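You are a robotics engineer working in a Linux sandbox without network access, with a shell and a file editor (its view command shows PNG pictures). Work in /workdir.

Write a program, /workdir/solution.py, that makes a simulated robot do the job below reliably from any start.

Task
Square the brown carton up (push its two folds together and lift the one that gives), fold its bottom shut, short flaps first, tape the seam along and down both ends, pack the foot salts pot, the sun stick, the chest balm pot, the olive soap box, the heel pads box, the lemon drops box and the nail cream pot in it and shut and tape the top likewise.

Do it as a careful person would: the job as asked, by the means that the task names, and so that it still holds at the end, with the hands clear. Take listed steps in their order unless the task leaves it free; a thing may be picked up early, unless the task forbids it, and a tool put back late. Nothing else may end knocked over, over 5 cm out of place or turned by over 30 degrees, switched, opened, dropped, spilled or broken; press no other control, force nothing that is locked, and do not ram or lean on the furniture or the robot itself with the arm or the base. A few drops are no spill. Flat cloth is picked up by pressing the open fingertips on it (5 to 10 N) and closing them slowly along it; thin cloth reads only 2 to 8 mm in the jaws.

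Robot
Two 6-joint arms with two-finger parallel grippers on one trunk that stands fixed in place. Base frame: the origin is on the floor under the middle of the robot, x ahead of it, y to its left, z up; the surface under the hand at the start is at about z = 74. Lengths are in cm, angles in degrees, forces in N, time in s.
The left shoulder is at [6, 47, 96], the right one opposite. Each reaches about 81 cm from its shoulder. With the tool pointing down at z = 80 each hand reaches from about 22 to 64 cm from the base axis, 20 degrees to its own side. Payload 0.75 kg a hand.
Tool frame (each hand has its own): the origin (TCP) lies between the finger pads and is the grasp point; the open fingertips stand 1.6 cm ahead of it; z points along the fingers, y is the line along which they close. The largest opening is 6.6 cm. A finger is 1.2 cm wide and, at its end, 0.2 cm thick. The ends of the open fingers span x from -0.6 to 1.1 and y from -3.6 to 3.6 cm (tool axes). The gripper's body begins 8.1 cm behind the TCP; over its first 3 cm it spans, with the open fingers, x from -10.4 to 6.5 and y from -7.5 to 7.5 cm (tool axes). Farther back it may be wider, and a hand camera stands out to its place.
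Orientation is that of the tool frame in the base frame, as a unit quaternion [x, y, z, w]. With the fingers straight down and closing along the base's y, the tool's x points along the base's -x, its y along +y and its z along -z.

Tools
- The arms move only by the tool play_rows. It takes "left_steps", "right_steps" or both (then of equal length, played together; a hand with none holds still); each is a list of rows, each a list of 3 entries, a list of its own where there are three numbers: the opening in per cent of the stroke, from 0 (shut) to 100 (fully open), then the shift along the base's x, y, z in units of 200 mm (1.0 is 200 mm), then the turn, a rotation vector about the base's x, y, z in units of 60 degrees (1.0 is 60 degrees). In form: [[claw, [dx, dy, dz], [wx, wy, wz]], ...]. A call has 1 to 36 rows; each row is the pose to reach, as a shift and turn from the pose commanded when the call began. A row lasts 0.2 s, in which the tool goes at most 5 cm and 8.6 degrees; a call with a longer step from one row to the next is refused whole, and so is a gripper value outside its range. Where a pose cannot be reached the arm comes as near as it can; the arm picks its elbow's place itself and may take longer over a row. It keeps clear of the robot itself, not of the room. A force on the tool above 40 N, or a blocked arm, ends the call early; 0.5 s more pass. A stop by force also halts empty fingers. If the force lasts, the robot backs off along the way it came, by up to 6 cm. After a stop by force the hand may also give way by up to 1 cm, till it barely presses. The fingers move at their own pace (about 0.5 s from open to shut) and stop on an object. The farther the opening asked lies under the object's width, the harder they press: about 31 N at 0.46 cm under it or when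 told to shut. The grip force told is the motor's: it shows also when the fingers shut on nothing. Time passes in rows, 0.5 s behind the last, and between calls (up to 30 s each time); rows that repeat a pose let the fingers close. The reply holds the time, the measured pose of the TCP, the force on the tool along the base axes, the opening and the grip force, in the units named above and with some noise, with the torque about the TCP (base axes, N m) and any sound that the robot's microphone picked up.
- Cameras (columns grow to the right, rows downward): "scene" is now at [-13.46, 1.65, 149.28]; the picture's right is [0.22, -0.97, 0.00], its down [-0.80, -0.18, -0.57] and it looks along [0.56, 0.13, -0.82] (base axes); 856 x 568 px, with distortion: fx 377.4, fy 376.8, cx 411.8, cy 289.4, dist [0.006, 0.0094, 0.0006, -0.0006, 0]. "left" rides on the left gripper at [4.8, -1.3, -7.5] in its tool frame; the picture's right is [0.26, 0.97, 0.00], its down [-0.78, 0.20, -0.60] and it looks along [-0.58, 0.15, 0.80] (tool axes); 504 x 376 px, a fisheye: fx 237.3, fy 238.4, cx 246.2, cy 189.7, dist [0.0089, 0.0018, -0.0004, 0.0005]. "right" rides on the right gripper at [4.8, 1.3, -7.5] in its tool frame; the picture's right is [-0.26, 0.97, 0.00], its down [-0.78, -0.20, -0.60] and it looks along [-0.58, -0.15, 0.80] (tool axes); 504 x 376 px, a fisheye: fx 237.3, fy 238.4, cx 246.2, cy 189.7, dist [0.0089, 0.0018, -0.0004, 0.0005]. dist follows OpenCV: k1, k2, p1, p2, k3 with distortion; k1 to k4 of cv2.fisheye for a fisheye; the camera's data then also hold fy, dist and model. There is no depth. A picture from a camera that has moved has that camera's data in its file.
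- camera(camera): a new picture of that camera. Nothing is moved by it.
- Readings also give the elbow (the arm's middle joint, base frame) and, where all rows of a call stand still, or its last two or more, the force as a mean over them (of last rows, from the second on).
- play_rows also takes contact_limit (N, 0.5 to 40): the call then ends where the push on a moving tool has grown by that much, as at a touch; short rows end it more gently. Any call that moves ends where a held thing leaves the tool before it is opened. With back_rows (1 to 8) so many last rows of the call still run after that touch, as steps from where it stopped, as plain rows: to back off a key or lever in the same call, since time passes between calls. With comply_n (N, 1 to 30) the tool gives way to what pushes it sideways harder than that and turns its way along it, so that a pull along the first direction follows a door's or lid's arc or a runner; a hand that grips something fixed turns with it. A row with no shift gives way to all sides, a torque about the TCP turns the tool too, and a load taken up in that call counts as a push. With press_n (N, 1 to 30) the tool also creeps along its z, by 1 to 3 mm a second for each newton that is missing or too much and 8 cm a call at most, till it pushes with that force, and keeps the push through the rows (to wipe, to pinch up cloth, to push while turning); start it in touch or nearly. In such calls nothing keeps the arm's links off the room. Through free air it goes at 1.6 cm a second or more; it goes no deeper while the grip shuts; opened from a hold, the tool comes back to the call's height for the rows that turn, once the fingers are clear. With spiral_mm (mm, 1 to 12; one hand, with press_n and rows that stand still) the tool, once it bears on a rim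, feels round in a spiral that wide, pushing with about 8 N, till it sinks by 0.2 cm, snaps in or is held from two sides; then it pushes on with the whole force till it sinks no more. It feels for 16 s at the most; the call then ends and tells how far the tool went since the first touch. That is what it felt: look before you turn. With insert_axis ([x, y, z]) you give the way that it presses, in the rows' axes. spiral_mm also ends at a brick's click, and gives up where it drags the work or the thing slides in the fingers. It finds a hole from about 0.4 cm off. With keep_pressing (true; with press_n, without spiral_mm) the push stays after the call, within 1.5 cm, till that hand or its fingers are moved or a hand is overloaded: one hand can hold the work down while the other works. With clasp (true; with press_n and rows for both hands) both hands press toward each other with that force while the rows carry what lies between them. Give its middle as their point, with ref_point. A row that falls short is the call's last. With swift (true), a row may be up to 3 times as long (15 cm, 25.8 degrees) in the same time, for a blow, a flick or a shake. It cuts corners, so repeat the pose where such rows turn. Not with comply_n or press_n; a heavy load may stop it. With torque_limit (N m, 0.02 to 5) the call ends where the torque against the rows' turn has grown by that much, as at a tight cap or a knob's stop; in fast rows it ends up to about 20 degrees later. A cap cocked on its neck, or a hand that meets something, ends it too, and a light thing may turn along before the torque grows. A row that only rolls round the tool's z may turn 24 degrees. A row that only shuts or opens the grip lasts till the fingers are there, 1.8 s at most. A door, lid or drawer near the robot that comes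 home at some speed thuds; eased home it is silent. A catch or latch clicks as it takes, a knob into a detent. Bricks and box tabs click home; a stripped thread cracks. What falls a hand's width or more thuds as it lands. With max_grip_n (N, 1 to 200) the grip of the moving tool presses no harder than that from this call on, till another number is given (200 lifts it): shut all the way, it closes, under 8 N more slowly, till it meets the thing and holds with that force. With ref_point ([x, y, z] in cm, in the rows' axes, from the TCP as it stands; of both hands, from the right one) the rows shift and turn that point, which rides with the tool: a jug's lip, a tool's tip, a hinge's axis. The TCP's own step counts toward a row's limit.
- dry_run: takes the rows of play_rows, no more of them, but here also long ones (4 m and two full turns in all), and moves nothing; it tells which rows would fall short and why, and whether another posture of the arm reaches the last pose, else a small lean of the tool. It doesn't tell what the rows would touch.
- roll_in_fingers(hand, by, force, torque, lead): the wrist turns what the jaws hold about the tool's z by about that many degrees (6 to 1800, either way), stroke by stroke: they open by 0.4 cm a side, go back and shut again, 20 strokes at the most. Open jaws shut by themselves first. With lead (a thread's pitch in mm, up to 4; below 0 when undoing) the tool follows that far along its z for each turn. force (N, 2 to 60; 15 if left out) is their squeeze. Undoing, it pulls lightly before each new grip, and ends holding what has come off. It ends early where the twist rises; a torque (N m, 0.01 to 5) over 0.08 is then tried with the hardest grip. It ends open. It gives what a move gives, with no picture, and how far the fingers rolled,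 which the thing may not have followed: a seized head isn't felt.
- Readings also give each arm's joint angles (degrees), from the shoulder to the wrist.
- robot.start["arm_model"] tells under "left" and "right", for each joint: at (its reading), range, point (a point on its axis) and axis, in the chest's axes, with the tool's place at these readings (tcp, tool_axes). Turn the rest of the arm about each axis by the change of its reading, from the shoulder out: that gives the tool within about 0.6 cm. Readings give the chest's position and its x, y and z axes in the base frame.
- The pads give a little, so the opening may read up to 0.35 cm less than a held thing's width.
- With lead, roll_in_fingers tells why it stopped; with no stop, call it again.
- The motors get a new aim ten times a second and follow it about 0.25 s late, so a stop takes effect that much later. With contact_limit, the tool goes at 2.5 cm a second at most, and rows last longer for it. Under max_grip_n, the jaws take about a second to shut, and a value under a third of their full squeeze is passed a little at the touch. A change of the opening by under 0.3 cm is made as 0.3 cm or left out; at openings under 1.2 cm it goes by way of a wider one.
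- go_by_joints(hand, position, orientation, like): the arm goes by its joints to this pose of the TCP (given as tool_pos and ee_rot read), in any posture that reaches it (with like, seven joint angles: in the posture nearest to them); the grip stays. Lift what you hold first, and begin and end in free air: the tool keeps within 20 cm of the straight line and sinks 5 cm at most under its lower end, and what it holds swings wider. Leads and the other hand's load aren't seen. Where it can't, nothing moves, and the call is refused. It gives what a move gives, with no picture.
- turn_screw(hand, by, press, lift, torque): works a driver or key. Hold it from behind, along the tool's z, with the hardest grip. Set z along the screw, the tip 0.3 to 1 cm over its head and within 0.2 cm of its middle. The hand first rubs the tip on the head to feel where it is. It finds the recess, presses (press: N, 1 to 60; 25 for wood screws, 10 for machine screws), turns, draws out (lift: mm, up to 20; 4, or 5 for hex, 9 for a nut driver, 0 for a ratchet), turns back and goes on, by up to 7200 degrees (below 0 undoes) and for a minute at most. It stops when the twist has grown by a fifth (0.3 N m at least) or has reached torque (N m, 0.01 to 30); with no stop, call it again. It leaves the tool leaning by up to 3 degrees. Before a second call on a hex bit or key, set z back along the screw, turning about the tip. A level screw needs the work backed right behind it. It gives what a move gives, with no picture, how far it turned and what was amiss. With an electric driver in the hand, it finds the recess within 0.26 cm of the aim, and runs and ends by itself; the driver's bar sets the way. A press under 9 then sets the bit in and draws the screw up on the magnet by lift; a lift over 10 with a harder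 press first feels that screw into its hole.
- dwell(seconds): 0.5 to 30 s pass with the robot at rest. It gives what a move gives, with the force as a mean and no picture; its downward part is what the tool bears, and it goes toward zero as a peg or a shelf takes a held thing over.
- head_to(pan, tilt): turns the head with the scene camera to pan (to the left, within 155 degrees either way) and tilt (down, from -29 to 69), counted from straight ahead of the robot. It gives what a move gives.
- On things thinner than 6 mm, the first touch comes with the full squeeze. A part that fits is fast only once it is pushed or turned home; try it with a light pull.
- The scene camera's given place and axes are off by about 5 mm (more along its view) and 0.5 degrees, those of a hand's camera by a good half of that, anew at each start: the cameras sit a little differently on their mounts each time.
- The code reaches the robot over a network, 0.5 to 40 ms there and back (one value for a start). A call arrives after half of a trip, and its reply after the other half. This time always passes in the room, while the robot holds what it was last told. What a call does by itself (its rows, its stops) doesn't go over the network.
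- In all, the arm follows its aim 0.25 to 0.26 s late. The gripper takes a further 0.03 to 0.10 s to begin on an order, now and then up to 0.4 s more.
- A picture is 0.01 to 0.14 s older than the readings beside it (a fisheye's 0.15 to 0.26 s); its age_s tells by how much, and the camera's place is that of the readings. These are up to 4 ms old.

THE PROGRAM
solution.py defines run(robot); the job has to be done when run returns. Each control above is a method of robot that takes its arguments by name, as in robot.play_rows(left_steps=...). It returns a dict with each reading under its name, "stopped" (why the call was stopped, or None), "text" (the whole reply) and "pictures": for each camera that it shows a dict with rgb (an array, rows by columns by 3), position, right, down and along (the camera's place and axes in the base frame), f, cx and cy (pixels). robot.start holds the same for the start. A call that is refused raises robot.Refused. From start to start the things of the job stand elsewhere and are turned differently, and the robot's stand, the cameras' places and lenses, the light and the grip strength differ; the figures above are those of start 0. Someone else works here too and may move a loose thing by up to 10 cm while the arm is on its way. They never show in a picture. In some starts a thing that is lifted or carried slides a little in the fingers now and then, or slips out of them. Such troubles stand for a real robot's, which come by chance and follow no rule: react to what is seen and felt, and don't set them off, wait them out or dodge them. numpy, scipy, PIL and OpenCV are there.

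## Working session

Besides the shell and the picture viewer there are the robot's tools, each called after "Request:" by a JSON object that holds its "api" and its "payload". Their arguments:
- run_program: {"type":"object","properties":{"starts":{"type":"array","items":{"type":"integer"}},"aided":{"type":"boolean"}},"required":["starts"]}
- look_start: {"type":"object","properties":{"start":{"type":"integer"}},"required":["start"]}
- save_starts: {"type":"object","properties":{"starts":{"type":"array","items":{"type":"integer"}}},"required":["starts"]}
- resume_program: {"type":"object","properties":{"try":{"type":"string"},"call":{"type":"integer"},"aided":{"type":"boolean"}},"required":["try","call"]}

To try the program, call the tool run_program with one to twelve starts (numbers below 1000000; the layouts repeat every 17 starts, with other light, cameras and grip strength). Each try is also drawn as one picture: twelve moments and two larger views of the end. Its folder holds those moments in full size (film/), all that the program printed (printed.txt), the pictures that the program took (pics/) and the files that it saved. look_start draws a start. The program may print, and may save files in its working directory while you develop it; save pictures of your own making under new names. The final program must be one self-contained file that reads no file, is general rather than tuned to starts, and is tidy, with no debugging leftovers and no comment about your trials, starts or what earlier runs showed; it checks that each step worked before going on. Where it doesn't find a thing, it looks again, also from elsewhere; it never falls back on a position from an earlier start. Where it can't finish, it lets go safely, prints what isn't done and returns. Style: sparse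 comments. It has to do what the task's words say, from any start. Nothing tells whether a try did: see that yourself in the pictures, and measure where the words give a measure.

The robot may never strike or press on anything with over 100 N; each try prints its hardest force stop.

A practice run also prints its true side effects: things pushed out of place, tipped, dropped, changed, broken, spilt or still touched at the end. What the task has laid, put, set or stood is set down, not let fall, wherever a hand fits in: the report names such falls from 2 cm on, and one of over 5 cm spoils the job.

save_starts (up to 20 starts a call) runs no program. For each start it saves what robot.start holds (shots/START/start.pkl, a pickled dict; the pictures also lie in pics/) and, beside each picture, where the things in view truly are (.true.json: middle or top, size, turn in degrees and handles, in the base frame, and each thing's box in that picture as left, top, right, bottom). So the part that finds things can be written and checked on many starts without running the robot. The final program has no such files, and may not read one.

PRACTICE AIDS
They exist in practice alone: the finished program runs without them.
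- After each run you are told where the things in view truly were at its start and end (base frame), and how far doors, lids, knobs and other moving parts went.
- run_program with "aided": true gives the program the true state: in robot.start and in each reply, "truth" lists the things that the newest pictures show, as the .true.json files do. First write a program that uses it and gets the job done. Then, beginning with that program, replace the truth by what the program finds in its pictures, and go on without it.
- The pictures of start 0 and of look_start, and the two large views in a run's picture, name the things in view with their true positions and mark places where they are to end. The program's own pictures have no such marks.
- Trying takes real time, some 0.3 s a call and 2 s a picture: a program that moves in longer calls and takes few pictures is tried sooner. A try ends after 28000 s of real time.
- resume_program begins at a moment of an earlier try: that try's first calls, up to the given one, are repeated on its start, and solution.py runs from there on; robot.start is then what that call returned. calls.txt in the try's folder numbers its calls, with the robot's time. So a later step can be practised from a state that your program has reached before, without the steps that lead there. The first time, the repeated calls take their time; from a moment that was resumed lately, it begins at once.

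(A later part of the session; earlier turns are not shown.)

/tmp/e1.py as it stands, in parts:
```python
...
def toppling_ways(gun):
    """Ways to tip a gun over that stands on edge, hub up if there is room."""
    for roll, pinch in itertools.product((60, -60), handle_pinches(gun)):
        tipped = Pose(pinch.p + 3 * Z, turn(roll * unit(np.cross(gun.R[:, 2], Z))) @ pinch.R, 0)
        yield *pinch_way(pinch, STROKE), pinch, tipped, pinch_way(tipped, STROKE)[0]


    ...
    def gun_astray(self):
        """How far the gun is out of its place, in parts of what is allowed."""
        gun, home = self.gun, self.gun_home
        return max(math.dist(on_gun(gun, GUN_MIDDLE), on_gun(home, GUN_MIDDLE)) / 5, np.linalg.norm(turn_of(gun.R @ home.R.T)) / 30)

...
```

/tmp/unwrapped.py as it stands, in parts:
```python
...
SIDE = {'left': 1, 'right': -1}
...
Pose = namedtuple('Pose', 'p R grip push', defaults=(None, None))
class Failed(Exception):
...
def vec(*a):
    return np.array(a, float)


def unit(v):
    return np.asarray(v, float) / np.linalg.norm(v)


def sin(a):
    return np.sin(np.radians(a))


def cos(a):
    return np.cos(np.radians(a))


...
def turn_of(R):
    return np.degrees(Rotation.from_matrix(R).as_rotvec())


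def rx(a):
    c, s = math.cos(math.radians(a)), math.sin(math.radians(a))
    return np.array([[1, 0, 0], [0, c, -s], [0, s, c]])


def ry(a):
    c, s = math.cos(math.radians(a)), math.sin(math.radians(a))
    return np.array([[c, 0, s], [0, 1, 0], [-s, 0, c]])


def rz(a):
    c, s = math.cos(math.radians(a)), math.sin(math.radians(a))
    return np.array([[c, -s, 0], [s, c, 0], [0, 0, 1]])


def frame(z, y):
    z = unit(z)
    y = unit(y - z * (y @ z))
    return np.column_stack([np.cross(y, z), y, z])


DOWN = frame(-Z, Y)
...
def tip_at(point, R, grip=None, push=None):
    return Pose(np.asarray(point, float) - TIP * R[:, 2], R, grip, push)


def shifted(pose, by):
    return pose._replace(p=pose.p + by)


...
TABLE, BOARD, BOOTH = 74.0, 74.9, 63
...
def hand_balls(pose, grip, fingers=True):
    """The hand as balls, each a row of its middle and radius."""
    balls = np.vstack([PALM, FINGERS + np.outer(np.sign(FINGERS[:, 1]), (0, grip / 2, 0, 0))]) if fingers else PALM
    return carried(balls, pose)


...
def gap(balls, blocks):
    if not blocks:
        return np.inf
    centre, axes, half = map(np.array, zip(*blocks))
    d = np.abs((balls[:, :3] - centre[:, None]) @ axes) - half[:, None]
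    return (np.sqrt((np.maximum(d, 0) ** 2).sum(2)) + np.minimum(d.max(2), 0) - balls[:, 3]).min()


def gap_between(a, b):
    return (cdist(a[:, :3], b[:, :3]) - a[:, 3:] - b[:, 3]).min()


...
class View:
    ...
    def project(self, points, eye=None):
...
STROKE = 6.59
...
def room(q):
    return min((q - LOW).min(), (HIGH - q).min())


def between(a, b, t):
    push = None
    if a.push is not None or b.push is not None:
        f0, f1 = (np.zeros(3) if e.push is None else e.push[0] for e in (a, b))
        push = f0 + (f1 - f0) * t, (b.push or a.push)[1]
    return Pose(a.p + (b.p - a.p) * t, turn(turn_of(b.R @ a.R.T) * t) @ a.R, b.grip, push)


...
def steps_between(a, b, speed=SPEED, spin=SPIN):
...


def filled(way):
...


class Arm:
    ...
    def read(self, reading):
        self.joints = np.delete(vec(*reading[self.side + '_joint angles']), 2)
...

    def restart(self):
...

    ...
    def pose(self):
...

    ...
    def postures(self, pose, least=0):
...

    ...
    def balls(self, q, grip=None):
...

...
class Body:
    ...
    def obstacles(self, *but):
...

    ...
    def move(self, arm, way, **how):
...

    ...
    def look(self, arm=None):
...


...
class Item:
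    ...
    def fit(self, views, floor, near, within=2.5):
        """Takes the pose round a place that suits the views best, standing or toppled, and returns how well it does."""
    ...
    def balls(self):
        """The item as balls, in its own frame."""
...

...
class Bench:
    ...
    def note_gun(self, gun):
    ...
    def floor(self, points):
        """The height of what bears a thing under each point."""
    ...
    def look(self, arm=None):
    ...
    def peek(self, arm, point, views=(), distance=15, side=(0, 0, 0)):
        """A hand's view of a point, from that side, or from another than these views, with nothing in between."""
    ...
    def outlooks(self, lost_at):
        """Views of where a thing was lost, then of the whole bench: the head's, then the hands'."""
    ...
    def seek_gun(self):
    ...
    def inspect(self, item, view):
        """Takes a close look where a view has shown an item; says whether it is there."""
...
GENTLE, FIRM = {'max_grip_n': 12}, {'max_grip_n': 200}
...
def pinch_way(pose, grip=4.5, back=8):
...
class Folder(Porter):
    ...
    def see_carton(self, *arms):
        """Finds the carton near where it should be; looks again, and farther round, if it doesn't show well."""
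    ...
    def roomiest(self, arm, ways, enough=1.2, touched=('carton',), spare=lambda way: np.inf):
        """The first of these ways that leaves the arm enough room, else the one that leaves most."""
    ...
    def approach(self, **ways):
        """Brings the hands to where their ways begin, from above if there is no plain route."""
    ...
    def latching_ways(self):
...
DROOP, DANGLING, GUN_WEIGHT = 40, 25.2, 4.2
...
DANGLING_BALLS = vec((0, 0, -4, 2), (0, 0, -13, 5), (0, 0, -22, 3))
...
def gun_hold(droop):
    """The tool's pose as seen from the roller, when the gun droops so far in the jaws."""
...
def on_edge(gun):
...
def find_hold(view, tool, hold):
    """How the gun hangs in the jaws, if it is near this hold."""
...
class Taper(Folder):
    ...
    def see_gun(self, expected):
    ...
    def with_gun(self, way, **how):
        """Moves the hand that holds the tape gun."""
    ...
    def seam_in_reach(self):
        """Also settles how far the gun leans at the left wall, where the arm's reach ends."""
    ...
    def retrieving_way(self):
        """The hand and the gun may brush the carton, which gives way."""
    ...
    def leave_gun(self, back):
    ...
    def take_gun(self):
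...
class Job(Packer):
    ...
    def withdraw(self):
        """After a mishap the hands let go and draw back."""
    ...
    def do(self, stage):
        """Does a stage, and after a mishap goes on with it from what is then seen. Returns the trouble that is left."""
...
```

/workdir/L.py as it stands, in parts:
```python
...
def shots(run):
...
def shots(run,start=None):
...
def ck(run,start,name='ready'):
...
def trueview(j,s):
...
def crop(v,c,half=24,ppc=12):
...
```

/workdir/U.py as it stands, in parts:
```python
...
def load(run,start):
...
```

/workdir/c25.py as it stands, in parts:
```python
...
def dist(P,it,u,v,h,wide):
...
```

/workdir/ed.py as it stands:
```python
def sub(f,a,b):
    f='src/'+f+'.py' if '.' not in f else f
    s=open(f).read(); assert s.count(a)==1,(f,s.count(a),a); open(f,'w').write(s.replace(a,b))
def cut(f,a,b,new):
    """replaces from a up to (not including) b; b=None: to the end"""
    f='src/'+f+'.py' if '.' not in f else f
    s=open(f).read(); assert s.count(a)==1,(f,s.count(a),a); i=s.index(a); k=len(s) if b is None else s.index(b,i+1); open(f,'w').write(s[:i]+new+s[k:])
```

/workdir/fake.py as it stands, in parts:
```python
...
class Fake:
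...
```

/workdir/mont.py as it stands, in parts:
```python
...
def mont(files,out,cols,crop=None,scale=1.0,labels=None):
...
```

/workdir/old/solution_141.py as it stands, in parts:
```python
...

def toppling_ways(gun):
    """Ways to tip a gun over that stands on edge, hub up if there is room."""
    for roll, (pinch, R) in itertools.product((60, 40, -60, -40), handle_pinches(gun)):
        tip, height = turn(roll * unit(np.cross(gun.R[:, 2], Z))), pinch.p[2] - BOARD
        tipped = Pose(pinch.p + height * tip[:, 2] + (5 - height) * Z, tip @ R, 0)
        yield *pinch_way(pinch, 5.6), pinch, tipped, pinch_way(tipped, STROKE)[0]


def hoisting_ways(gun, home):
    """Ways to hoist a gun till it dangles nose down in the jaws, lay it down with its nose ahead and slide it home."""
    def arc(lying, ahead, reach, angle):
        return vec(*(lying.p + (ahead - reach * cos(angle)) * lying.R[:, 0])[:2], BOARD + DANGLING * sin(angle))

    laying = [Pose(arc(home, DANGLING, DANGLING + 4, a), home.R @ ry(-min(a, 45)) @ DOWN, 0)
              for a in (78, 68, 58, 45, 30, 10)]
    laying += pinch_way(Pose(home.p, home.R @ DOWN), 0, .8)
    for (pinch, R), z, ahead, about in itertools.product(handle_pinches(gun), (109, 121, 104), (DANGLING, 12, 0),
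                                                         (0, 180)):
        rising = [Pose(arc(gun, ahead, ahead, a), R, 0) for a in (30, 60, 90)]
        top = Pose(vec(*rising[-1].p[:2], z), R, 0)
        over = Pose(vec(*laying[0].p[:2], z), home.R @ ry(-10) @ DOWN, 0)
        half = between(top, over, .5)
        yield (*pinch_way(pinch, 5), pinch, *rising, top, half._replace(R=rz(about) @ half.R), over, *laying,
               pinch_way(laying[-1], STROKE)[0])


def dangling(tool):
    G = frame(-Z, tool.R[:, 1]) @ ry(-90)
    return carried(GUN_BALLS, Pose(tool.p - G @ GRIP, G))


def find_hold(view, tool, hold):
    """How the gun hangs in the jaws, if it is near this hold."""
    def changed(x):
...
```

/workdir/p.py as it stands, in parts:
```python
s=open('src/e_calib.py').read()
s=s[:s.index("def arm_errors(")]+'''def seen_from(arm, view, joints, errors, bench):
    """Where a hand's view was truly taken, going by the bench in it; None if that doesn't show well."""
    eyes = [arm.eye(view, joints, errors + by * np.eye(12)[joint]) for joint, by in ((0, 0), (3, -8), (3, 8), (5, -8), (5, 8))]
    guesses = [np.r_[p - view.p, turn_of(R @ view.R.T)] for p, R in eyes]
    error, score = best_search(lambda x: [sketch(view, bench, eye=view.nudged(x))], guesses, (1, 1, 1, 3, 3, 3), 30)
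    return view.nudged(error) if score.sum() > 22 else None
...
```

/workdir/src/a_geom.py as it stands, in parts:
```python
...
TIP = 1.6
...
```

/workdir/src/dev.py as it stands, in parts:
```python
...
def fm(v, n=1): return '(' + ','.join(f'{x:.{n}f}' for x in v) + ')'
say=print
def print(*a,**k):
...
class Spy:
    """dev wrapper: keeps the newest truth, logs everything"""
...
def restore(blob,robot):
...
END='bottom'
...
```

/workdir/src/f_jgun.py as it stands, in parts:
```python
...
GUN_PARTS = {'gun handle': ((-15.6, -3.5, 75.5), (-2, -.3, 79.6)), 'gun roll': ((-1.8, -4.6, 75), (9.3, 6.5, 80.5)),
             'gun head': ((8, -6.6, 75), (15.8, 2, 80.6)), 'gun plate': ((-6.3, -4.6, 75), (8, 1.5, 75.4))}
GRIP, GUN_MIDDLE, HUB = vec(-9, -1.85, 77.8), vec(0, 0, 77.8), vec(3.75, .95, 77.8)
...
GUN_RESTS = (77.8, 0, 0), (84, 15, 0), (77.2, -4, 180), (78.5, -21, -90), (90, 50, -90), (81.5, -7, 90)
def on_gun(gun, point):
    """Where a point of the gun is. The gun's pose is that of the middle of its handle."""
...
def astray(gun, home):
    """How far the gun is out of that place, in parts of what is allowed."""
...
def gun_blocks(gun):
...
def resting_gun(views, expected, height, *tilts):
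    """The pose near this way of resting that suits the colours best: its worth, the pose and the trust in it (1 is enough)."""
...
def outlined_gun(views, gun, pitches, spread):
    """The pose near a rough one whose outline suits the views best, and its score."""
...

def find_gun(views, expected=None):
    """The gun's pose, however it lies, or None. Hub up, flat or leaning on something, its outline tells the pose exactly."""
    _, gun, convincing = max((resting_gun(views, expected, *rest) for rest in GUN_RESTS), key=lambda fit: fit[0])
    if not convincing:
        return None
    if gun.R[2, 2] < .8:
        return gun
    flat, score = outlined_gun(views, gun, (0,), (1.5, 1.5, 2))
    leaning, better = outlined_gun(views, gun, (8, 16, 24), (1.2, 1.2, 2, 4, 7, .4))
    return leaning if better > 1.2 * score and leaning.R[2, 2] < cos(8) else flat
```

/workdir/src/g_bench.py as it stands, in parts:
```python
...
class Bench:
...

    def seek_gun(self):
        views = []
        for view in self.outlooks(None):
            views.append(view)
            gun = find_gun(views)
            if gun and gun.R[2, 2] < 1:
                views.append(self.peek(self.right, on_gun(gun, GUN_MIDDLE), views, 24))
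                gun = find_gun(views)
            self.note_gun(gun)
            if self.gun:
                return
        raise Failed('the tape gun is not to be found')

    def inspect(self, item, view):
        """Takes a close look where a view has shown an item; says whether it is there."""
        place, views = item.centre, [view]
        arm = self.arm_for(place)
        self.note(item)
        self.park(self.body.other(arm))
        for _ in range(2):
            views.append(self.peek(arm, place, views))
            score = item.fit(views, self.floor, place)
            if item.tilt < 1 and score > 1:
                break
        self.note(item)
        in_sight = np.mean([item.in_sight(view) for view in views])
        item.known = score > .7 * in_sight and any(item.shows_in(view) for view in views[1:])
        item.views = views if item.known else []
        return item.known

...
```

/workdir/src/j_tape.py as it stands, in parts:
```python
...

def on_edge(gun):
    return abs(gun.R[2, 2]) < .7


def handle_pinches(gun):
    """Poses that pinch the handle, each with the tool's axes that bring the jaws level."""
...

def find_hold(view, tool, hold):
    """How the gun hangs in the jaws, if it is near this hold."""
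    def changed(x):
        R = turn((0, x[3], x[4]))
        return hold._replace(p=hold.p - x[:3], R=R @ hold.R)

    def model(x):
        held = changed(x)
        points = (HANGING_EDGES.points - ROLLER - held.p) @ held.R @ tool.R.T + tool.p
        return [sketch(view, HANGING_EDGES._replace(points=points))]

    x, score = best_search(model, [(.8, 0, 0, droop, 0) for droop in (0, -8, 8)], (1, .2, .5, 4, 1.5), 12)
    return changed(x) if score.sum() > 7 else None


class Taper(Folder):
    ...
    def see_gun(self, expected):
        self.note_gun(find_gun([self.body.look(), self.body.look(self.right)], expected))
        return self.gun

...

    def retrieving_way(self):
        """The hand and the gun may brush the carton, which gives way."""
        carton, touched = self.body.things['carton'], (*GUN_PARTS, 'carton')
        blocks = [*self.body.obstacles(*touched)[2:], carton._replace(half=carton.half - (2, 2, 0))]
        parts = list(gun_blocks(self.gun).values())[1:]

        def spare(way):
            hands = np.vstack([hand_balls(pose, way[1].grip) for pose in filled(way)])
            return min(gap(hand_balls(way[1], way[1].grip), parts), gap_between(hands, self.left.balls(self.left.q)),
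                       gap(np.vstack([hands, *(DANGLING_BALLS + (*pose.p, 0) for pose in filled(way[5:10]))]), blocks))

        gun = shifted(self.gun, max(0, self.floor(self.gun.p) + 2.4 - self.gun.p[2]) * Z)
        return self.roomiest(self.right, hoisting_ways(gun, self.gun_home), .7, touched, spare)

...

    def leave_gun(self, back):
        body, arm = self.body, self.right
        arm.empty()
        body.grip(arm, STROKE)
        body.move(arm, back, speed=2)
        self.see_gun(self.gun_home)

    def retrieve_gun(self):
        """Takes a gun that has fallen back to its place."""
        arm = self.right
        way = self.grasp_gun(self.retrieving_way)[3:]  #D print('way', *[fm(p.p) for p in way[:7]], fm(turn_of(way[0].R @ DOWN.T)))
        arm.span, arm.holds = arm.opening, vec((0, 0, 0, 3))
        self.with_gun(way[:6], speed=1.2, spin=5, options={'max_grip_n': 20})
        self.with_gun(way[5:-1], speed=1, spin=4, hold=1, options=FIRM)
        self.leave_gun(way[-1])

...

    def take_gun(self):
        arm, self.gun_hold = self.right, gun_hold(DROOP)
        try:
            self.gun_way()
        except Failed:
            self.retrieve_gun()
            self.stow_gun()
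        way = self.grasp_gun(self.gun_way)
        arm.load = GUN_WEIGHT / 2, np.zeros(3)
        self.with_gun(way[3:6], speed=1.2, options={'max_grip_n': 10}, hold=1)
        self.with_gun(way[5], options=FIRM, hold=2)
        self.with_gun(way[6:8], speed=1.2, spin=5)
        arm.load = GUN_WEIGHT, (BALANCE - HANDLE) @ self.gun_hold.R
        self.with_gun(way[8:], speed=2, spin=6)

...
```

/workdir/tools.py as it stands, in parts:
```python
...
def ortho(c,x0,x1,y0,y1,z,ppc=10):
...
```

```bash
cd /workdir && python - <<'E'
from ed import *
cut('f_jgun','def find_gun(',None,'''def find_gun(views, expected=None):
    """The gun's pose, however it lies, and the trust in it. Hub up, flat or leaning, its outline tells the pose exactly."""
    _, gun, trust = max((resting_gun(views, expected, *rest) for rest in GUN_RESTS), key=lambda fit: fit[0])
    if trust < 1 or gun.R[2, 2] < .8:
        return gun, trust
    flat, score = outlined_gun(views, gun, (0,), (1.5, 1.5, 2))
    leaning, better = outlined_gun(views, gun, (8, 16, 24), (1.2, 1.2, 2, 4, 7, .4))
    return leaning if better > 1.2 * score and leaning.R[2, 2] < cos(8) else flat, trust
''')
cut('g_bench','    def seek_gun(','    def inspect(','''    def seek_gun(self):
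        """Unless the gun plainly lies flat, a hand takes a closer look at it."""
        for view in self.outlooks(None):
            views = [view]
            while True:
                gun, trust = find_gun(views)
                if trust > 1 and (gun.R[2, 2] == 1 or len(views) > 1):
                    self.note_gun(gun)
                    return
                if trust < .6 or len(views) > 2:
                    break
                views.append(self.peek(self.right, on_gun(gun, GUN_MIDDLE), views, 24))
        raise Failed('the tape gun is not to be found')

''')
sub('j_tape','''        self.note_gun(find_gun([self.body.look(), self.body.look(self.right)], expected))
''','''        gun, trust = find_gun([self.body.look(), self.body.look(self.right)], expected)
        self.note_gun(gun if trust > 1 else None)
''')
cut('j_tape','def on_edge(','def find_hold(','''def toppling_ways(gun):
    """Ways for the shut fingers to nudge a gun that stands on edge over onto its plate."""
    hub, over = on_gun(gun, HUB), unit(-gun.R[:, 2] * (1, 1, 0))
    for lean, tilt, heading in itertools.product((0, 25, -25, 45, -45), (0, 25, -25), (90, -90, 0, 180)):
        R = frame(-Z, over) @ ry(lean) @ rx(tilt) @ rz(heading)
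        first, last = (tip_at(hub + ahead * over + up * Z, R) for ahead, up in ((-6, 2.3), (5.5, 5.3)))
        yield *pinch_way(first, 0), *pinch_way(last, 0)[::-1]


def handle_pinches(gun):
    """Poses that pinch the handle, each with the tool's axes that bring the jaws level."""
    for lean, tilt, skew in itertools.product((0, 25, -25), (0, 20, -20, 40, -40, 55, -55), (0, 12, -12)):
        R = rz(skew) @ frame(-Z, gun.R[:, 1])
        yield Pose(gun.p, R @ rx(lean) @ ry(tilt), 0), R @ ry(tilt)


def hoisting_ways(gun, home):
    """Ways to hoist a gun till it dangles nose down in the jaws, lay it down with its nose ahead and slide it home."""
    def arc(lying, ahead, reach, angle):
        return vec(*(lying.p + (ahead - reach * cos(angle)) * lying.R[:, 0])[:2], max(BOARD + DANGLING * sin(angle), lying.p[2] + 1))

    end = Pose(home.p, home.R @ DOWN)
    laying = [Pose(arc(home, DANGLING, DANGLING + 4, a), home.R @ ry(-min(a, 45)) @ DOWN, 0) for a in (78, 68, 58, 45, 30, 10)]
    for (pinch, R), z, ahead, about in itertools.product(handle_pinches(gun), (109, 121, 104), (DANGLING, 12, 0), (0, 180)):
        rising = [Pose(arc(gun, ahead, ahead, a), R, 0) for a in (30, 60, 90)]
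        top = Pose(vec(*rising[-1].p[:2], z), R, 0)
        over = Pose(vec(*laying[0].p[:2], z), home.R @ ry(-10) @ DOWN, 0)
        half = between(top, over, .5)
        yield (*pinch_way(pinch, 5.4), pinch, *rising, top, half._replace(R=rz(about) @ half.R), over, *laying,
               *pinch_way(end, 0, .8), pinch_way(end, STROKE)[0])


''')
cut('j_tape','    def retrieving_way(','    def leave_gun(','''    def toppling_way(self):
        parts = list(gun_blocks(self.gun).values())
        return self.roomiest(self.right, toppling_ways(self.gun), .7, (*GUN_PARTS, 'carton'), lambda way: min(
            self.brushing(way), *(gap(hand_balls(pose, 0), parts) for pose in filled(way[:2]))))

    def hoisting_way(self):
        parts = list(gun_blocks(self.gun).values())[1:]
        gun = shifted(self.gun, max(0, self.floor(self.gun.p) + 2.4 - self.gun.p[2]) * Z)
        return self.roomiest(self.right, hoisting_ways(gun, self.gun_home), .7, (*GUN_PARTS, 'carton'), lambda way: min(
            self.brushing(way, filled(way[5:10])), gap(hand_balls(way[1], way[1].grip), parts)))

    def brushing(self, way, dangling=()):
        """The room of the hand, and of the gun that dangles from it, if they may brush the carton, which gives way."""
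        carton = self.body.things['carton']
        blocks = [*self.body.obstacles(*GUN_PARTS, 'carton')[2:], carton._replace(half=carton.half - (2, 2, 0))]
        hands = np.vstack([hand_balls(pose, way[1].grip) for pose in filled(way)])
        return min(gap_between(hands, self.left.balls(self.left.q)),
                   gap(np.vstack([hands, *(DANGLING_BALLS + (*pose.p, 0) for pose in dangling)]), blocks))

    def face_gun(self, plan):
        """Looks the gun over from where the planned way begins; returns the way that the plan then gives."""
        for _ in range(4):
            self.approach(right=plan())
            was = self.gun
            if not self.see_gun(was) or self.gun.R[:, 2] @ was.R[:, 2] < .7:
                raise Failed('the tape gun is not where it was')
            if math.dist(was.p, self.gun.p) < 1:
                break
        way = plan()
        if steps_between(self.right.aim, way[0], 3, 20) > 1:
            self.approach(right=way)
        return way

    def grasp_gun(self, plan):
        body, arm, way = self.body, self.right, self.face_gun(plan)
        if body.move(arm, way[:2], speed=1.2, options=FIRM):
            body.move(arm, way[2])
        if not 1.7 < arm.opening < 2.9 + (self.gun.R[2, 2] < 1):
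            body.move(arm, way[1::-1], speed=1.5)
            raise Failed('the hand missed the tape gun')
        return way

''')
cut('j_tape','    def retrieve_gun(','    def take_gun(','''    def topple_gun(self):
        way = self.face_gun(self.toppling_way)
        self.note_gun(None)
        if not self.body.move(self.right, way, speed=.8):
            raise Failed('the hand met something at the tape gun')

    def retrieve_gun(self):
        """Takes a gun that has fallen back to its place."""
        arm = self.right
        way = self.grasp_gun(self.hoisting_way)[3:]  #D print('way', *[fm(p.p) for p in way[:7]], fm(turn_of(way[0].R @ DOWN.T)))
        arm.span, arm.holds = arm.opening, vec((0, 0, 0, 3))
        self.note_gun(None)
        self.with_gun(way[:6], speed=1.2, spin=5, options={'max_grip_n': 20})
        self.with_gun(way[5:-1], speed=1, spin=4, hold=1, options=FIRM)
        self.leave_gun(way[-1])

    def stow_gun(self):
        for tries_left in (4, 3, 2, 1, 0):
            if not self.gun:
                self.seek_gun()
            if astray(self.gun, self.gun_home) < .8:
                return
            if tries_left and abs(self.gun.R[2, 2]) < .7:
                self.topple_gun()
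            elif tries_left:
                self.retrieve_gun()
        raise Failed('the tape gun does not lie in its place')

''')
E
sed -i 's/g=find_gun(\(.*\))$/g=find_gun(\1)[0]/' c83.py
cat > e4.py <<'E'
def run(robot):
    global END,JOB
    robot=Spy(robot); j=restore(STATE,robot); JOB=j
    b=j.body; arm=j.right
    for a in (j.left,j.right): a.read(robot.start); a.grip=a.opening; a.bias=np.zeros(6); a.restart()
    j.note_gun(None); j.withdraw(); j.see_carton(); say(j.do(j.stow_gun), j.gun_astray()); j.withdraw()
E
DRIVER=e4.py python mk2.py 146 55 d1
```

```text
resume 146_start55 913
```

Request:
{"api": "resume_program", "payload": {"try": "146_start55", "call": 913, "aided": true}}

```text
start 55: the program ran to its end; ended at 1664 s after 106 calls; force stops 0; side effects: none; picture: runs/148_start55/film.png
truly, at the start (base frame, cm): foot salts pot middle [58.7, -1.2, 78.6], turned -24.0 degrees; brown carton inside top [38.0, 6.0, 82.7], turned -90.0 degrees; sun stick middle [62.8, -23.2, 77.9], turned 92.0 degrees; chest balm pot middle [60.6, 33.2, 76.8], turned -178.0 degrees; olive soap box middle [33.7, 31.1, 78.6], turned 66.0 degrees; heel pads box middle [56.9, -26.5, 78.4], turned 78.0 degrees; lemon drops box middle [42.3, -29.1, 77.9], turned 69.0 degrees; nail cream pot middle [37.9, 22.3, 77.4], turned -175.0 degrees; brown carton back bottom flap middle [33.6, -9.0, 76.0], turned to 0.0 degrees (shut 90.0, open 0.0); brown carton back wall middle [42.5, -9.0, 76.0], turned to 178.0 degrees (shut 90.0, open 0.0); brown carton left bottom flap middle [34.0, 9.5, 75.7], turned to 0.0 degrees (shut 90.0, open 0.0); brown carton left wall middle [42.5, 9.5, 75.7], turned to 2.0 degrees (shut 90.0, open 0.0); packing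 board middle [42.5, -1.5, 74.4], turned -90.0 degrees; brown carton back top flap middle [51.4, -9.0, 76.0], turned to 0.0 degrees (shut 90.0, open 0.0); brown carton front bottom flap middle [33.6, 6.0, 75.1], turned to 0.0 degrees (shut 90.0, open 0.0); brown carton left top flap middle [51.0, 9.5, 75.7], turned to 0.0 degrees (shut 90.0, open 0.0)
truly, at the end (base frame, cm): brown carton middle [48.0, -6.0, 80.1], turned -46.0 degrees; red tape gun middle [25.9, -30.1, 77.8], turned -71.0 degrees; brown carton back top flap middle [40.1, -14.4, 85.2], turned to 90.2 degrees (shut 90.0, open 0.0); brown carton back wall middle [37.3, -17.1, 80.1], turned to 91.9 degrees (shut 90.0, open 0.0); brown carton right wall middle [50.5, -19.6, 80.1], turned to 88.1 degrees (shut 90.0, open 0.0); brown carton front top flap middle [45.3, -8.7, 85.2], turned to 90.2 degrees (shut 90.0, open 0.0); brown carton left top flap middle [37.6, -6.2, 84.8], turned to 89.9 degrees (shut 90.0, open 0.0)
truly, parts that move: brown carton back bottom flap turns from 90 (shut) to 0 (open) degrees: 0 at the start, 0 to 0 on the way, 0 at the end; brown carton back wall turns from 90 (shut) to 0 (open) degrees: 178 at the start, 91.9 to 178 on the way, 91.9 at the end; brown carton left bottom flap turns from 90 (shut) to 0 (open) degrees: 0 at the start, 0 to 0 on the way, 0 at the end; brown carton left wall turns from 90 (shut) to 0 (open) degrees: 2 at the start, 2 to 88.1 on the way, 88.1 at the end; brown carton back top flap turns from 90 (shut) to 0 (open) degrees: 0 at the start, 0 to 90.2 on the way, 90.2 at the end; brown carton front bottom flap turns from 90 (shut) to 0 (open) degrees: 0 at the start, 0 to 0 on the way, 0 at the end; brown carton left top flap turns from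 90 (shut) to 0 (open) degrees: 0 at the start, 0 to 89.9 on the way, 89.9 at the end; brown carton right top flap turns from 90 (shut) to 0 (open) degrees: 89.9 at the start, 89.9 to 89.9 on the way, 89.9 at the end
Once more: the right arm has no room at the gun handle.
Once more: the right arm has no room at the gun handle.
Once more: the right arm has no room at the gun handle.
the right arm has no room at the gun handle 4.097509275685243
```

```bash
cd /workdir && cat runs/148_start55/log.txt | head -30; cat > sg.py <<'E'
from L import *
import sys
S=shots(sys.argv[1],sys.argv[2]); N=list(map(int,sys.argv[3:])); say([(s[0],s[2][0]) for s in S])
S=[s for s in S if s[0] in N] if N else S[:6]
ims=[Image.fromarray(crop(View(s[3]),vec(32,-22,80),24,9)[0]) if s[2]=='scene' else Image.fromarray(s[3]['rgb']).resize((432,324)) for s in S]
mont(ims,'v/a.png',3,labels=[str(s[0]) for s in S])
E
python sg.py 148 55
```

```text
930 seen (42.1,-11.7,44.2,0.0,90.0,90.0,90.0,90.0) 89 | a=88 bt=90 ft=90 lt=90 rt=90 C[48.0, -6.0, 80.1] y-46.0 t90
   [0.92] [0.32] (26.1,-24.4,78.0,143.8,-1.4,186.3)
   [0.92] [0.65] (22.8,-22.2,78.5,334.7,-23.1,-96.1)
   [0.78] [0.9] (26.4,-23.8,81.2,334.5,-12.3,88.1)
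   [0.7  0.59] [0.   0.26] (22.5,-22.1,78.3,336.7,-6.6,11.6)
   [0.86 0.61] [0.64 0.  ] (23.1,-22.5,77.7,336.0,-25.0,-93.6)
   [0.85 0.  ] [0.77 0.  ] (24.7,-23.0,81.7,332.8,-8.9,85.5)
938 gun (23.1,-22.5,77.7) (-24,-25,-94) astray 3.76 true [21.8, -21.4, 76.7] [30.1, -25.2, 79.4] -25.0 90
   [0.63 0.73] [0.34 0.61] (22.7,-21.5,79.0,327.0,-8.2,-8.8)
   [0.76 0.41] [0.46 0.44] (22.7,-21.6,83.6,327.8,13.7,-14.1)
   [0.5  0.86] [0.2  0.61] (25.0,-23.0,77.0,337.4,-3.1,182.8)
   [0.71 1.1 ] [0.71 0.57] (22.4,-21.9,77.3,334.3,-24.7,-94.2)
   [0. 0.] [0.78 0.66] (26.0,-23.2,91.2,332.4,41.5,-92.7)
   [1.01 0.34] [0.6  0.39] (22.1,-21.6,80.9,331.7,0.8,85.8)
942 gun (22.4,-21.9,77.3) (-26,-25,-94) astray 3.91 true [21.8, -21.4, 76.7] [30.1, -25.2, 79.4] -25.0 90
   [0.56 0.71] [0.34 0.59] (23.4,-23.0,77.6,324.4,-7.7,-9.7)
   [0.87 0.  ] [0.44 0.52] (22.6,-21.7,83.9,328.5,14.2,-13.3)
   [0.51 0.77] [0.22 0.61] (25.0,-23.0,77.1,337.2,-0.4,184.0)
   [0.94 1.1 ] [0.63 0.43] (23.0,-22.2,78.2,333.9,-23.5,-90.0)
   [0. 0.] [0.78 0.56] (27.6,-23.7,90.1,328.5,44.0,-93.9)
   [0.81 0.39] [0.94 0.07] (26.6,-24.0,80.5,333.9,-14.7,87.0)
947 gun (23.0,-22.2,78.2) (-26,-24,-90) astray 3.79 true [21.8, -21.4, 76.7] [30.1, -25.2, 79.4] -25.0 90
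   [0.69 0.78] [0.31 0.57] (22.4,-21.4,79.3,327.0,-7.8,-8.3)
   [0.87 0.36] [0.32 0.54] (22.8,-22.1,83.3,327.6,13.1,-21.9)
   [0.74 0.8 ] [0.65 0.  ] (30.5,-25.2,77.2,348.4,-12.3,181.6)
   [0.96 1.04] [0.57 0.51] (22.9,-22.1,78.4,332.3,-27.3,-85.7)
   [0. 0.] [0.79 0.59] (27.0,-23.4,90.5,329.9,42.8,-94.2)
   [0.78 0.46] [0.87 0.16] (26.3,-23.7,80.0,334.2,-8.5,89.5)
951 gun (22.9,-22.1,78.4) (-28,-27,-86) astray 3.86 true [21.8, -21.4, 76.7] [30.1, -25.2, 79.4] -25.0 90
   [1.39] [1.12] (22.1,-23.7,77.0,291.6,4.8,12.7)
[(928, 's'), (929, 'l'), (930, 'r'), (935, 's'), (938, 'r'), (941, 's'), (942, 'r'), (946, 's'), (947, 'r'), (950, 's'), (951, 'r'), (958, 's'), (971, 's'), (972, 'l'), (973, 'r'), (986, 's'), (987, 'l'), (988, 'r'), (1001, 's'), (1002, 'l'), (1003, 'r')]
```

View /workdir/v/a.png

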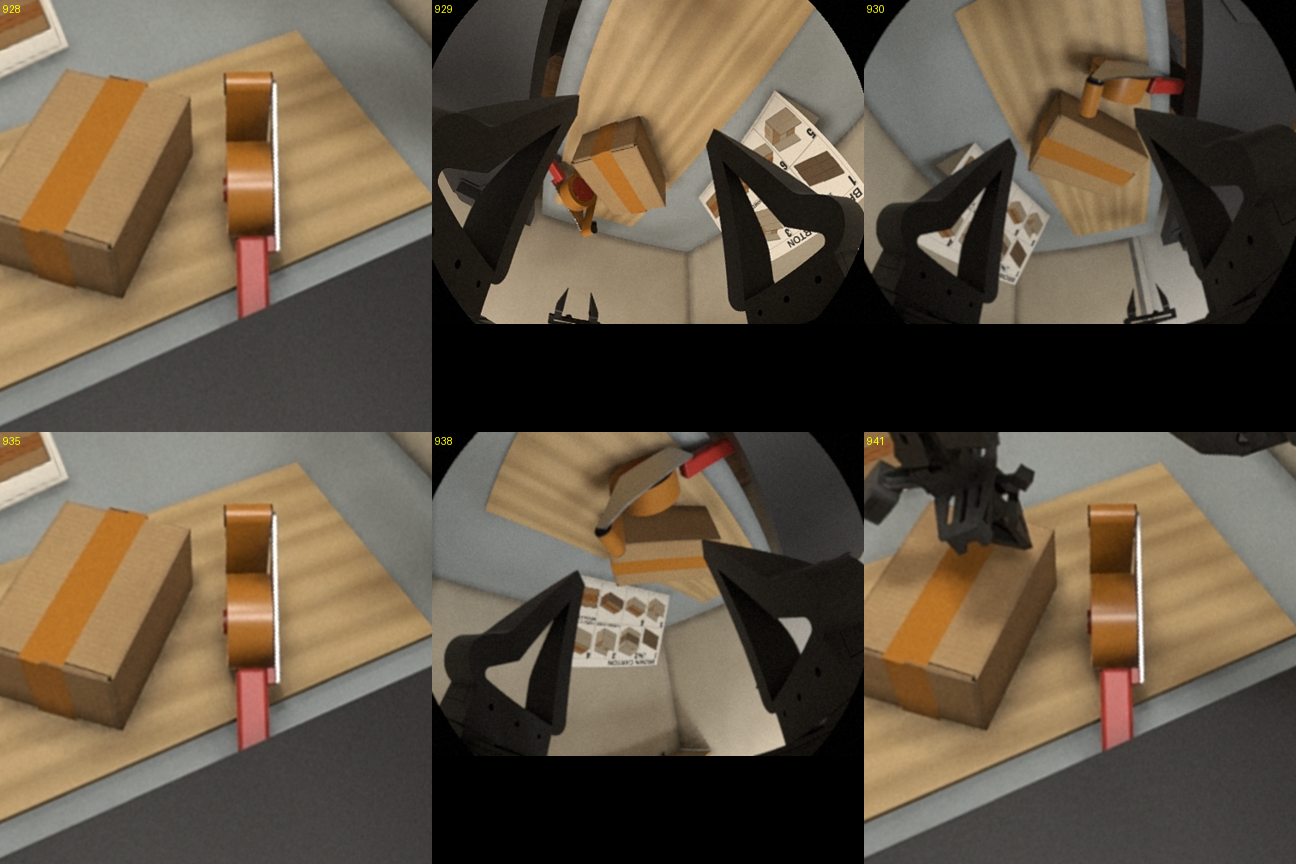

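```bash
cd /workdir && cat runs/148_start55/log.txt | tail -12; python sg.py 148 55 950 958 973 >/dev/null; ls runs/148_start55
```

```text
   [1.4] [0.31] (22.3,-23.0,76.9,270.8,-9.2,187.4)
   [1.56] [0.] (26.4,-32.2,78.7,304.6,-22.5,-81.4)
   [1.56] [0.] (23.5,-29.9,83.2,304.0,-19.3,82.0)
  outline (27.6,-33.5,-71.3) 32.90620347621736
  outline (27.5,-33.4,-71.1,1.0,-0.9,0.0) 32.90942655407811
958 gun (20.9,-22.3,77.8) (-71,0,0) astray 4.10 true [21.3, -21.8, 77.8] [25.9, -30.1, 77.8] -71.0 0
973 seen (42.1,-11.7,44.1,0.0,90.0,90.0,90.0,90.0) 91 | a=88 bt=90 ft=90 lt=90 rt=90 C[48.0, -6.0, 80.1] y-46.0 t90
Once more: the right arm has no room at the gun handle.
988 seen (42.1,-11.7,44.2,0.0,90.0,90.0,90.0,90.0) 90 | a=88 bt=90 ft=90 lt=90 rt=90 C[48.0, -6.0, 80.1] y-46.0 t90
Once more: the right arm has no room at the gun handle.
1003 seen (42.2,-11.8,44.0,0.0,90.0,90.0,90.0,90.0) 87 | a=88 bt=90 ft=90 lt=90 rt=90 C[48.0, -6.0, 80.1] y-46.0 t90
Once more: the right arm has no room at the gun handle.
calls.txt
ck_c1003.pkl
ck_c930.pkl
ck_c973.pkl
ck_c988.pkl
film
film.png
forces.pkl
log.txt
pics
printed.txt
shots.pkl
solution.py
```

View /workdir/v/a.png

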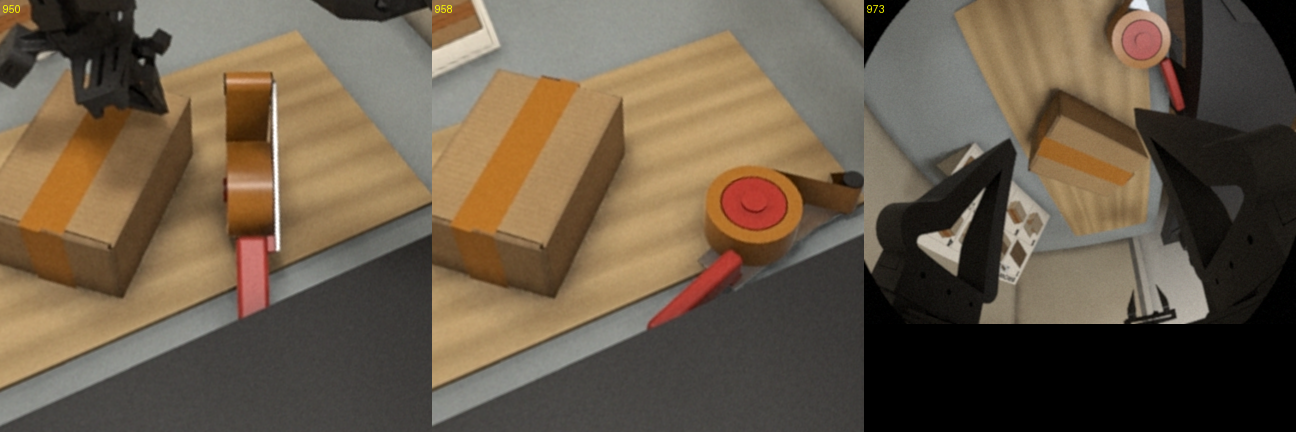

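```bash
cd /workdir && cat > c87.py <<'E'
from L import *
from fake import Fake
j=ck(148,55,'c973'); b=j.body; b.robot=Fake({h:b.arms[h].joints for h in SIDE}); gun=j.gun; say(gun.p,j.gun_home.p)
parts=list(gun_blocks(gun).values())[1:]; blocks=b.obstacles(*GUN_PARTS,'carton')
for grip,along in ((5.4,0),(4.4,0),(4.4,2.5)):
  for lean in (0,25,-25,40,-40):
    row=[]
    for tilt in (0,20,-20,40,-40):
        best=(-9,)
        for skew in (0,12,-12):
            R=rz(skew)@frame(-Z,gun.R[:,1])@rx(lean)@ry(tilt); w=pinch_way(Pose(gun.p+along*gun.R[:,0],R),grip)
            a=min(gap(hand_balls(P,grip),blocks) for P in filled(w)); c=gap(hand_balls(w[1],grip),parts); r=max([room(q) for q in j.right.postures(w[1],-99)],default=-99)
            best=max(best,(min(a,c,r/6),a,c,r))
        row.append(fm(best[1:]))
    say(grip,along,lean,*row)
E
python c87.py
```

```text
[ 20.89 -22.28  77.8 ] [ 34.14 -42.23  77.8 ]
5.4 0 0 (-2.7,1.7,44.3) (-2.1,2.0,38.8) (-2.9,1.5,14.3) (-1.7,-1.4,37.3) (-3.8,1.6,10.5)
5.4 0 25 (-1.3,1.4,45.0) (-1.2,2.2,43.9) (-1.5,1.2,38.2) (-1.2,-1.8,40.2) (-2.3,0.9,29.0)
5.4 0 -25 (-4.3,2.4,35.3) (-4.1,1.2,23.5) (-4.9,2.0,33.3) (-3.1,-1.8,24.8) (-4.6,1.8,25.3)
5.4 0 40 (-1.0,2.1,33.9) (-1.1,1.2,35.3) (-1.0,1.6,30.3) (-1.0,-2.3,33.4) (-1.1,0.9,23.5)
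5.4 0 -40 (-5.3,1.0,23.4) (-4.5,0.6,16.9) (-5.6,1.9,42.6) (-4.6,-2.3,19.7) (-5.8,1.6,30.4)
4.4 0 0 (-2.3,1.8,30.5) (-1.9,2.1,38.8) (-2.8,1.9,21.0) (-1.3,-1.4,37.3) (-3.3,1.7,10.5)
4.4 0 25 (-0.8,1.5,45.0) (-0.8,1.4,47.1) (-1.2,1.3,38.2) (-0.8,-1.8,42.4) (-1.8,1.1,29.0)
4.4 0 -25 (-4.0,2.3,35.3) (-3.7,1.4,23.5) (-4.6,2.0,33.3) (-2.8,-1.8,24.8) (-4.3,1.7,25.3)
4.4 0 40 (-0.7,2.1,33.9) (-0.8,1.2,35.3) (-0.7,1.6,30.3) (-0.7,-2.3,33.4) (-0.7,1.0,23.5)
4.4 0 -40 (-5.0,1.3,23.4) (-4.2,0.8,16.9) (-5.2,1.8,42.6) (-4.6,-2.3,19.7) (-5.6,1.5,30.4)
4.4 2.5 0 (-2.1,0.8,41.0) (-1.4,0.4,36.7) (-2.4,0.7,15.8) (-0.5,-1.5,36.3) (-2.5,0.8,12.3)
4.4 2.5 25 (-0.0,-0.1,46.3) (0.0,0.4,44.8) (-0.3,-0.1,39.9) (-0.0,-1.8,40.6) (-1.0,-0.0,30.9)
4.4 2.5 -25 (-3.7,-0.1,25.7) (-2.9,-0.1,21.0) (-3.8,0.2,36.3) (-2.2,-1.9,23.9) (-4.0,-0.0,27.4)
4.4 2.5 40 (0.1,-0.3,35.4) (0.0,-0.1,36.2) (0.1,-0.2,32.0) (0.1,-2.3,33.8) (0.1,-0.3,25.4)
4.4 2.5 -40 (-4.2,-0.3,19.3) (-4.1,-0.1,14.3) (-4.4,-0.2,42.7) (-4.1,-2.4,18.9) (-5.6,-0.3,38.3)
```

```bash
cd /workdir && cat > c88.py <<'E'
from L import *
j=ck(148,55,'c973'); ims=[]
for run,n in ((147,943),(147,940),(148,938),(147,929)):
    s=[s for s in shots(run,55) if s[0]==n][0]; v=trueview(j,s); say(v.p)
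    ys=np.arange(20,-50,-.1); zs=np.arange(88,70,-.1); P=np.stack(np.broadcast_arrays(18.8,ys[None],zs[:,None]),-1); uv=v.project(P).astype(np.float32)
    im=cv2.remap(v.rgb,uv[...,0],uv[...,1],cv2.INTER_CUBIC); im=(255*(im/255)**.45).astype(np.uint8)
    for z in range(72,88,2): im[int((88-z)*10),::25]=(255,0,0) if z%10==0 else (0,255,0)
    ims.append(Image.fromarray(im))
mont(ims,'v/a.png',2)
E
python c88.py
```

```text
[ 33.88 -20.95 105.01]
[ 29.85 -45.62 104.66]
[ 22.78 -44.06 109.35]
[ 21.02   6.87 104.26]
```

View /workdir/v/a.png

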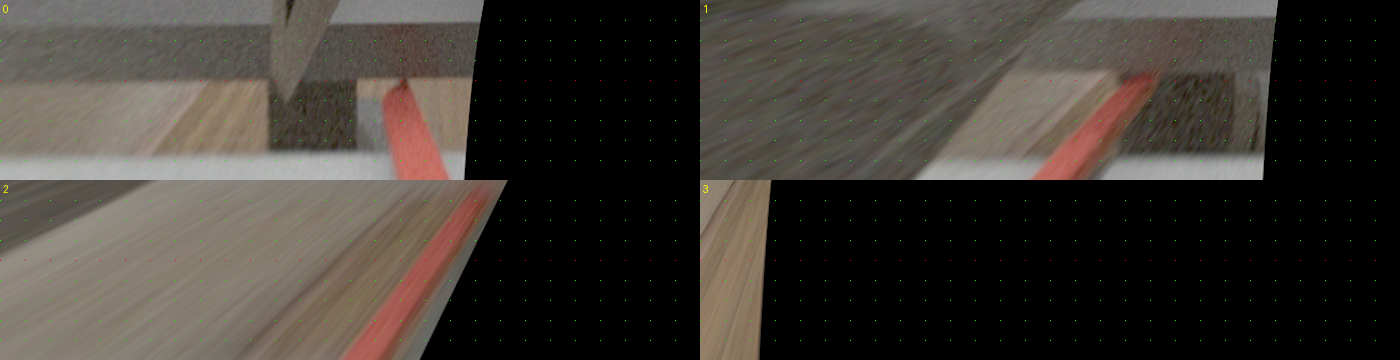

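```bash
cd /workdir && cat > c88.py <<'E'
from U import *
ims=[]
for st in (44,46,49,50,55,58):
    j,V=load(141,st); n=[n for n in sorted(V.F) if V.F[n][0]=='scene'][0]; v=V.plain(n)
    im=ortho(v,10,26,-60,60,83.3,10); im=(255*(im/255)**.6).astype(np.uint8)
    for x in (17,18.8): im[int((26-x)*10),::12]=(255,0,0)
    ims.append(Image.fromarray(im))
mont(ims,'v/a.png',1)
E
python c88.py >/dev/null
```

```text
(no output)
```

View /workdir/v/a.png

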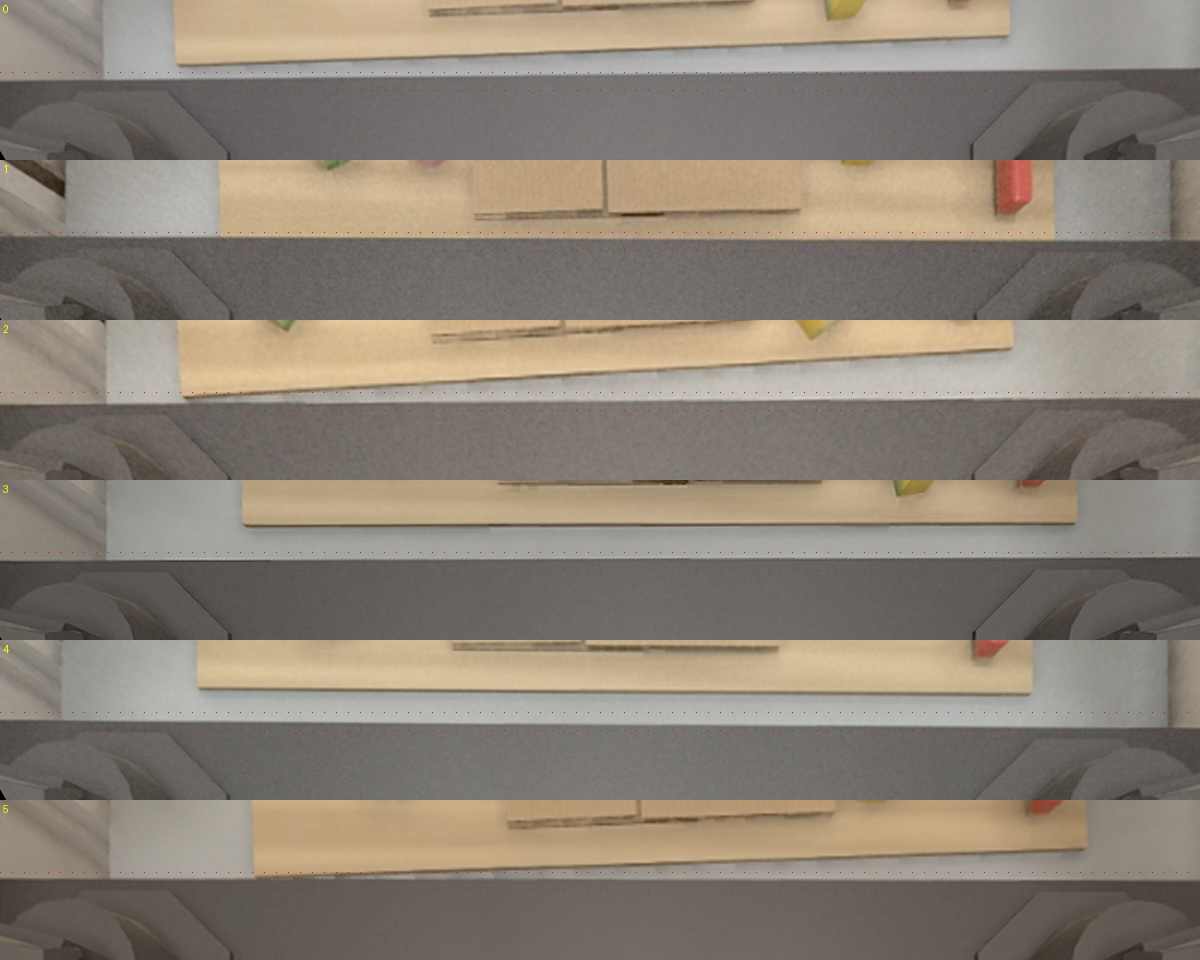

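```bash
cd /workdir && python - <<'E'
from ed import *
sub('j_tape','def handle_pinches(gun):','''def dragging_ways(gun, home):
    """Ways for the fingertips to press on the hub and draw the gun a little out of a nook."""
    hub, push = on_gun(gun, HUB), (-12 * Z, TIP * Z)
    out = unit((on_gun(home, HUB) - hub + 4 * gun.R[:, 0]) * (1, 1, 0))
    for tilt, heading in itertools.product((0, 25, -25), (0, 180, 90, -90, 45, -45)):
        first, last = (tip_at(hub + ahead * out + 4 * Z, rz(heading) @ ry(tilt) @ DOWN, 0) for ahead in (-2, 6))
        pressed = [shifted(pose, -1.3 * Z)._replace(push=push) for pose in (first, last)]
        yield *pinch_way(first, 0), *pressed, *pinch_way(last, 0)[::-1]


def handle_pinches(gun):''')
sub('j_tape','def toppling_ways(gun):','''def on_edge(gun):
    return abs(gun.R[2, 2]) < .7


def toppling_ways(gun):''')
cut('j_tape','    def toppling_way(self)','    def hoisting_way(','''    def nudging_way(self):
        parts = list(gun_blocks(self.gun).values())
        ways = toppling_ways(self.gun) if on_edge(self.gun) else dragging_ways(self.gun, self.gun_home)
        return self.roomiest(self.right, ways, .7, (*GUN_PARTS, 'carton'), lambda way: min(
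            self.brushing(way), *(gap(hand_balls(pose, 0), parts) + 1 for pose in filled(way[:2]))))

''')
cut('j_tape','    def topple_gun(self)','        arm = self.right\n        way = self.grasp_gun(self.hoisting_way)','''    def nudge_gun(self):
        way = self.face_gun(self.nudging_way)
        self.note_gun(None)
        if not self.body.move(self.right, way, speed=.8):
            raise Failed('the hand met something at the tape gun')

    def hoist_gun(self):
''')
cut('j_tape','    def stow_gun(self)','        way = self.grasp_gun(self.gun_way)','''    def stow_gun(self):
        """Sees to it that the gun lies in its place, also after a fall."""
        for tries_left in range(5, -1, -1):
            if not self.gun:
                self.seek_gun()
            if astray(self.gun, self.gun_home) < .8:
                return
            if not tries_left:
                raise Failed('the tape gun does not lie in its place')
            if on_edge(self.gun) or not possible(self.hoisting_way):
                self.nudge_gun()
            else:
                self.hoist_gun()

    def take_gun(self):
        arm, self.gun_hold = self.right, gun_hold(DROOP)
        if not possible(self.gun_way):
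            self.hoist_gun()
            self.stow_gun()
''')
E
grep -n "class Failed" -A6 src/a_geom.py; grep -n "except Failed" -B3 -A2 src/i_fold.py src/k_turn.py src/l_pack.py | head -80
```

```text
22:class Failed(Exception):
23-    pass
24-
25-
26-# ---------------------------------------------------------------- geometry
27-
28-def vec(*a):
src/i_fold.py-155-        for side, way in ways.items():
src/i_fold.py-156-            try:
src/i_fold.py-157-                body.travel(body.arms[side], way[0], way[1:])
src/i_fold.py:158:            except Failed:
src/i_fold.py-159-                body.travel(body.arms[side], shifted(way[0], 9 * Z), way)
src/i_fold.py-160-                body.move(body.arms[side], way[0])
--
src/k_turn.py-76-    def is_workable(self):
src/k_turn.py-77-        try:
src/k_turn.py-78-            self.latching_ways()
src/k_turn.py:79:        except Failed:
src/k_turn.py-80-            return False
src/k_turn.py-81-        return self.seam_in_reach() and self.steepest > 60
```

```bash
cd /workdir && python - <<'E'
from ed import *
sub('a_geom','''class Failed(Exception):
    pass
''','''class Failed(Exception):
    pass


def possible(plan):
    try:
        plan()
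    except Failed:
        return False
    return True
''')
sub('k_turn','''        try:
            self.latching_ways()
        except Failed:
            return False
        return self.seam_in_reach() and''','''        return possible(self.latching_ways) and self.seam_in_reach() and''')
E
DRIVER=e4.py python mk2.py 146 55 d1
```

```text
resume 146_start55 913
```

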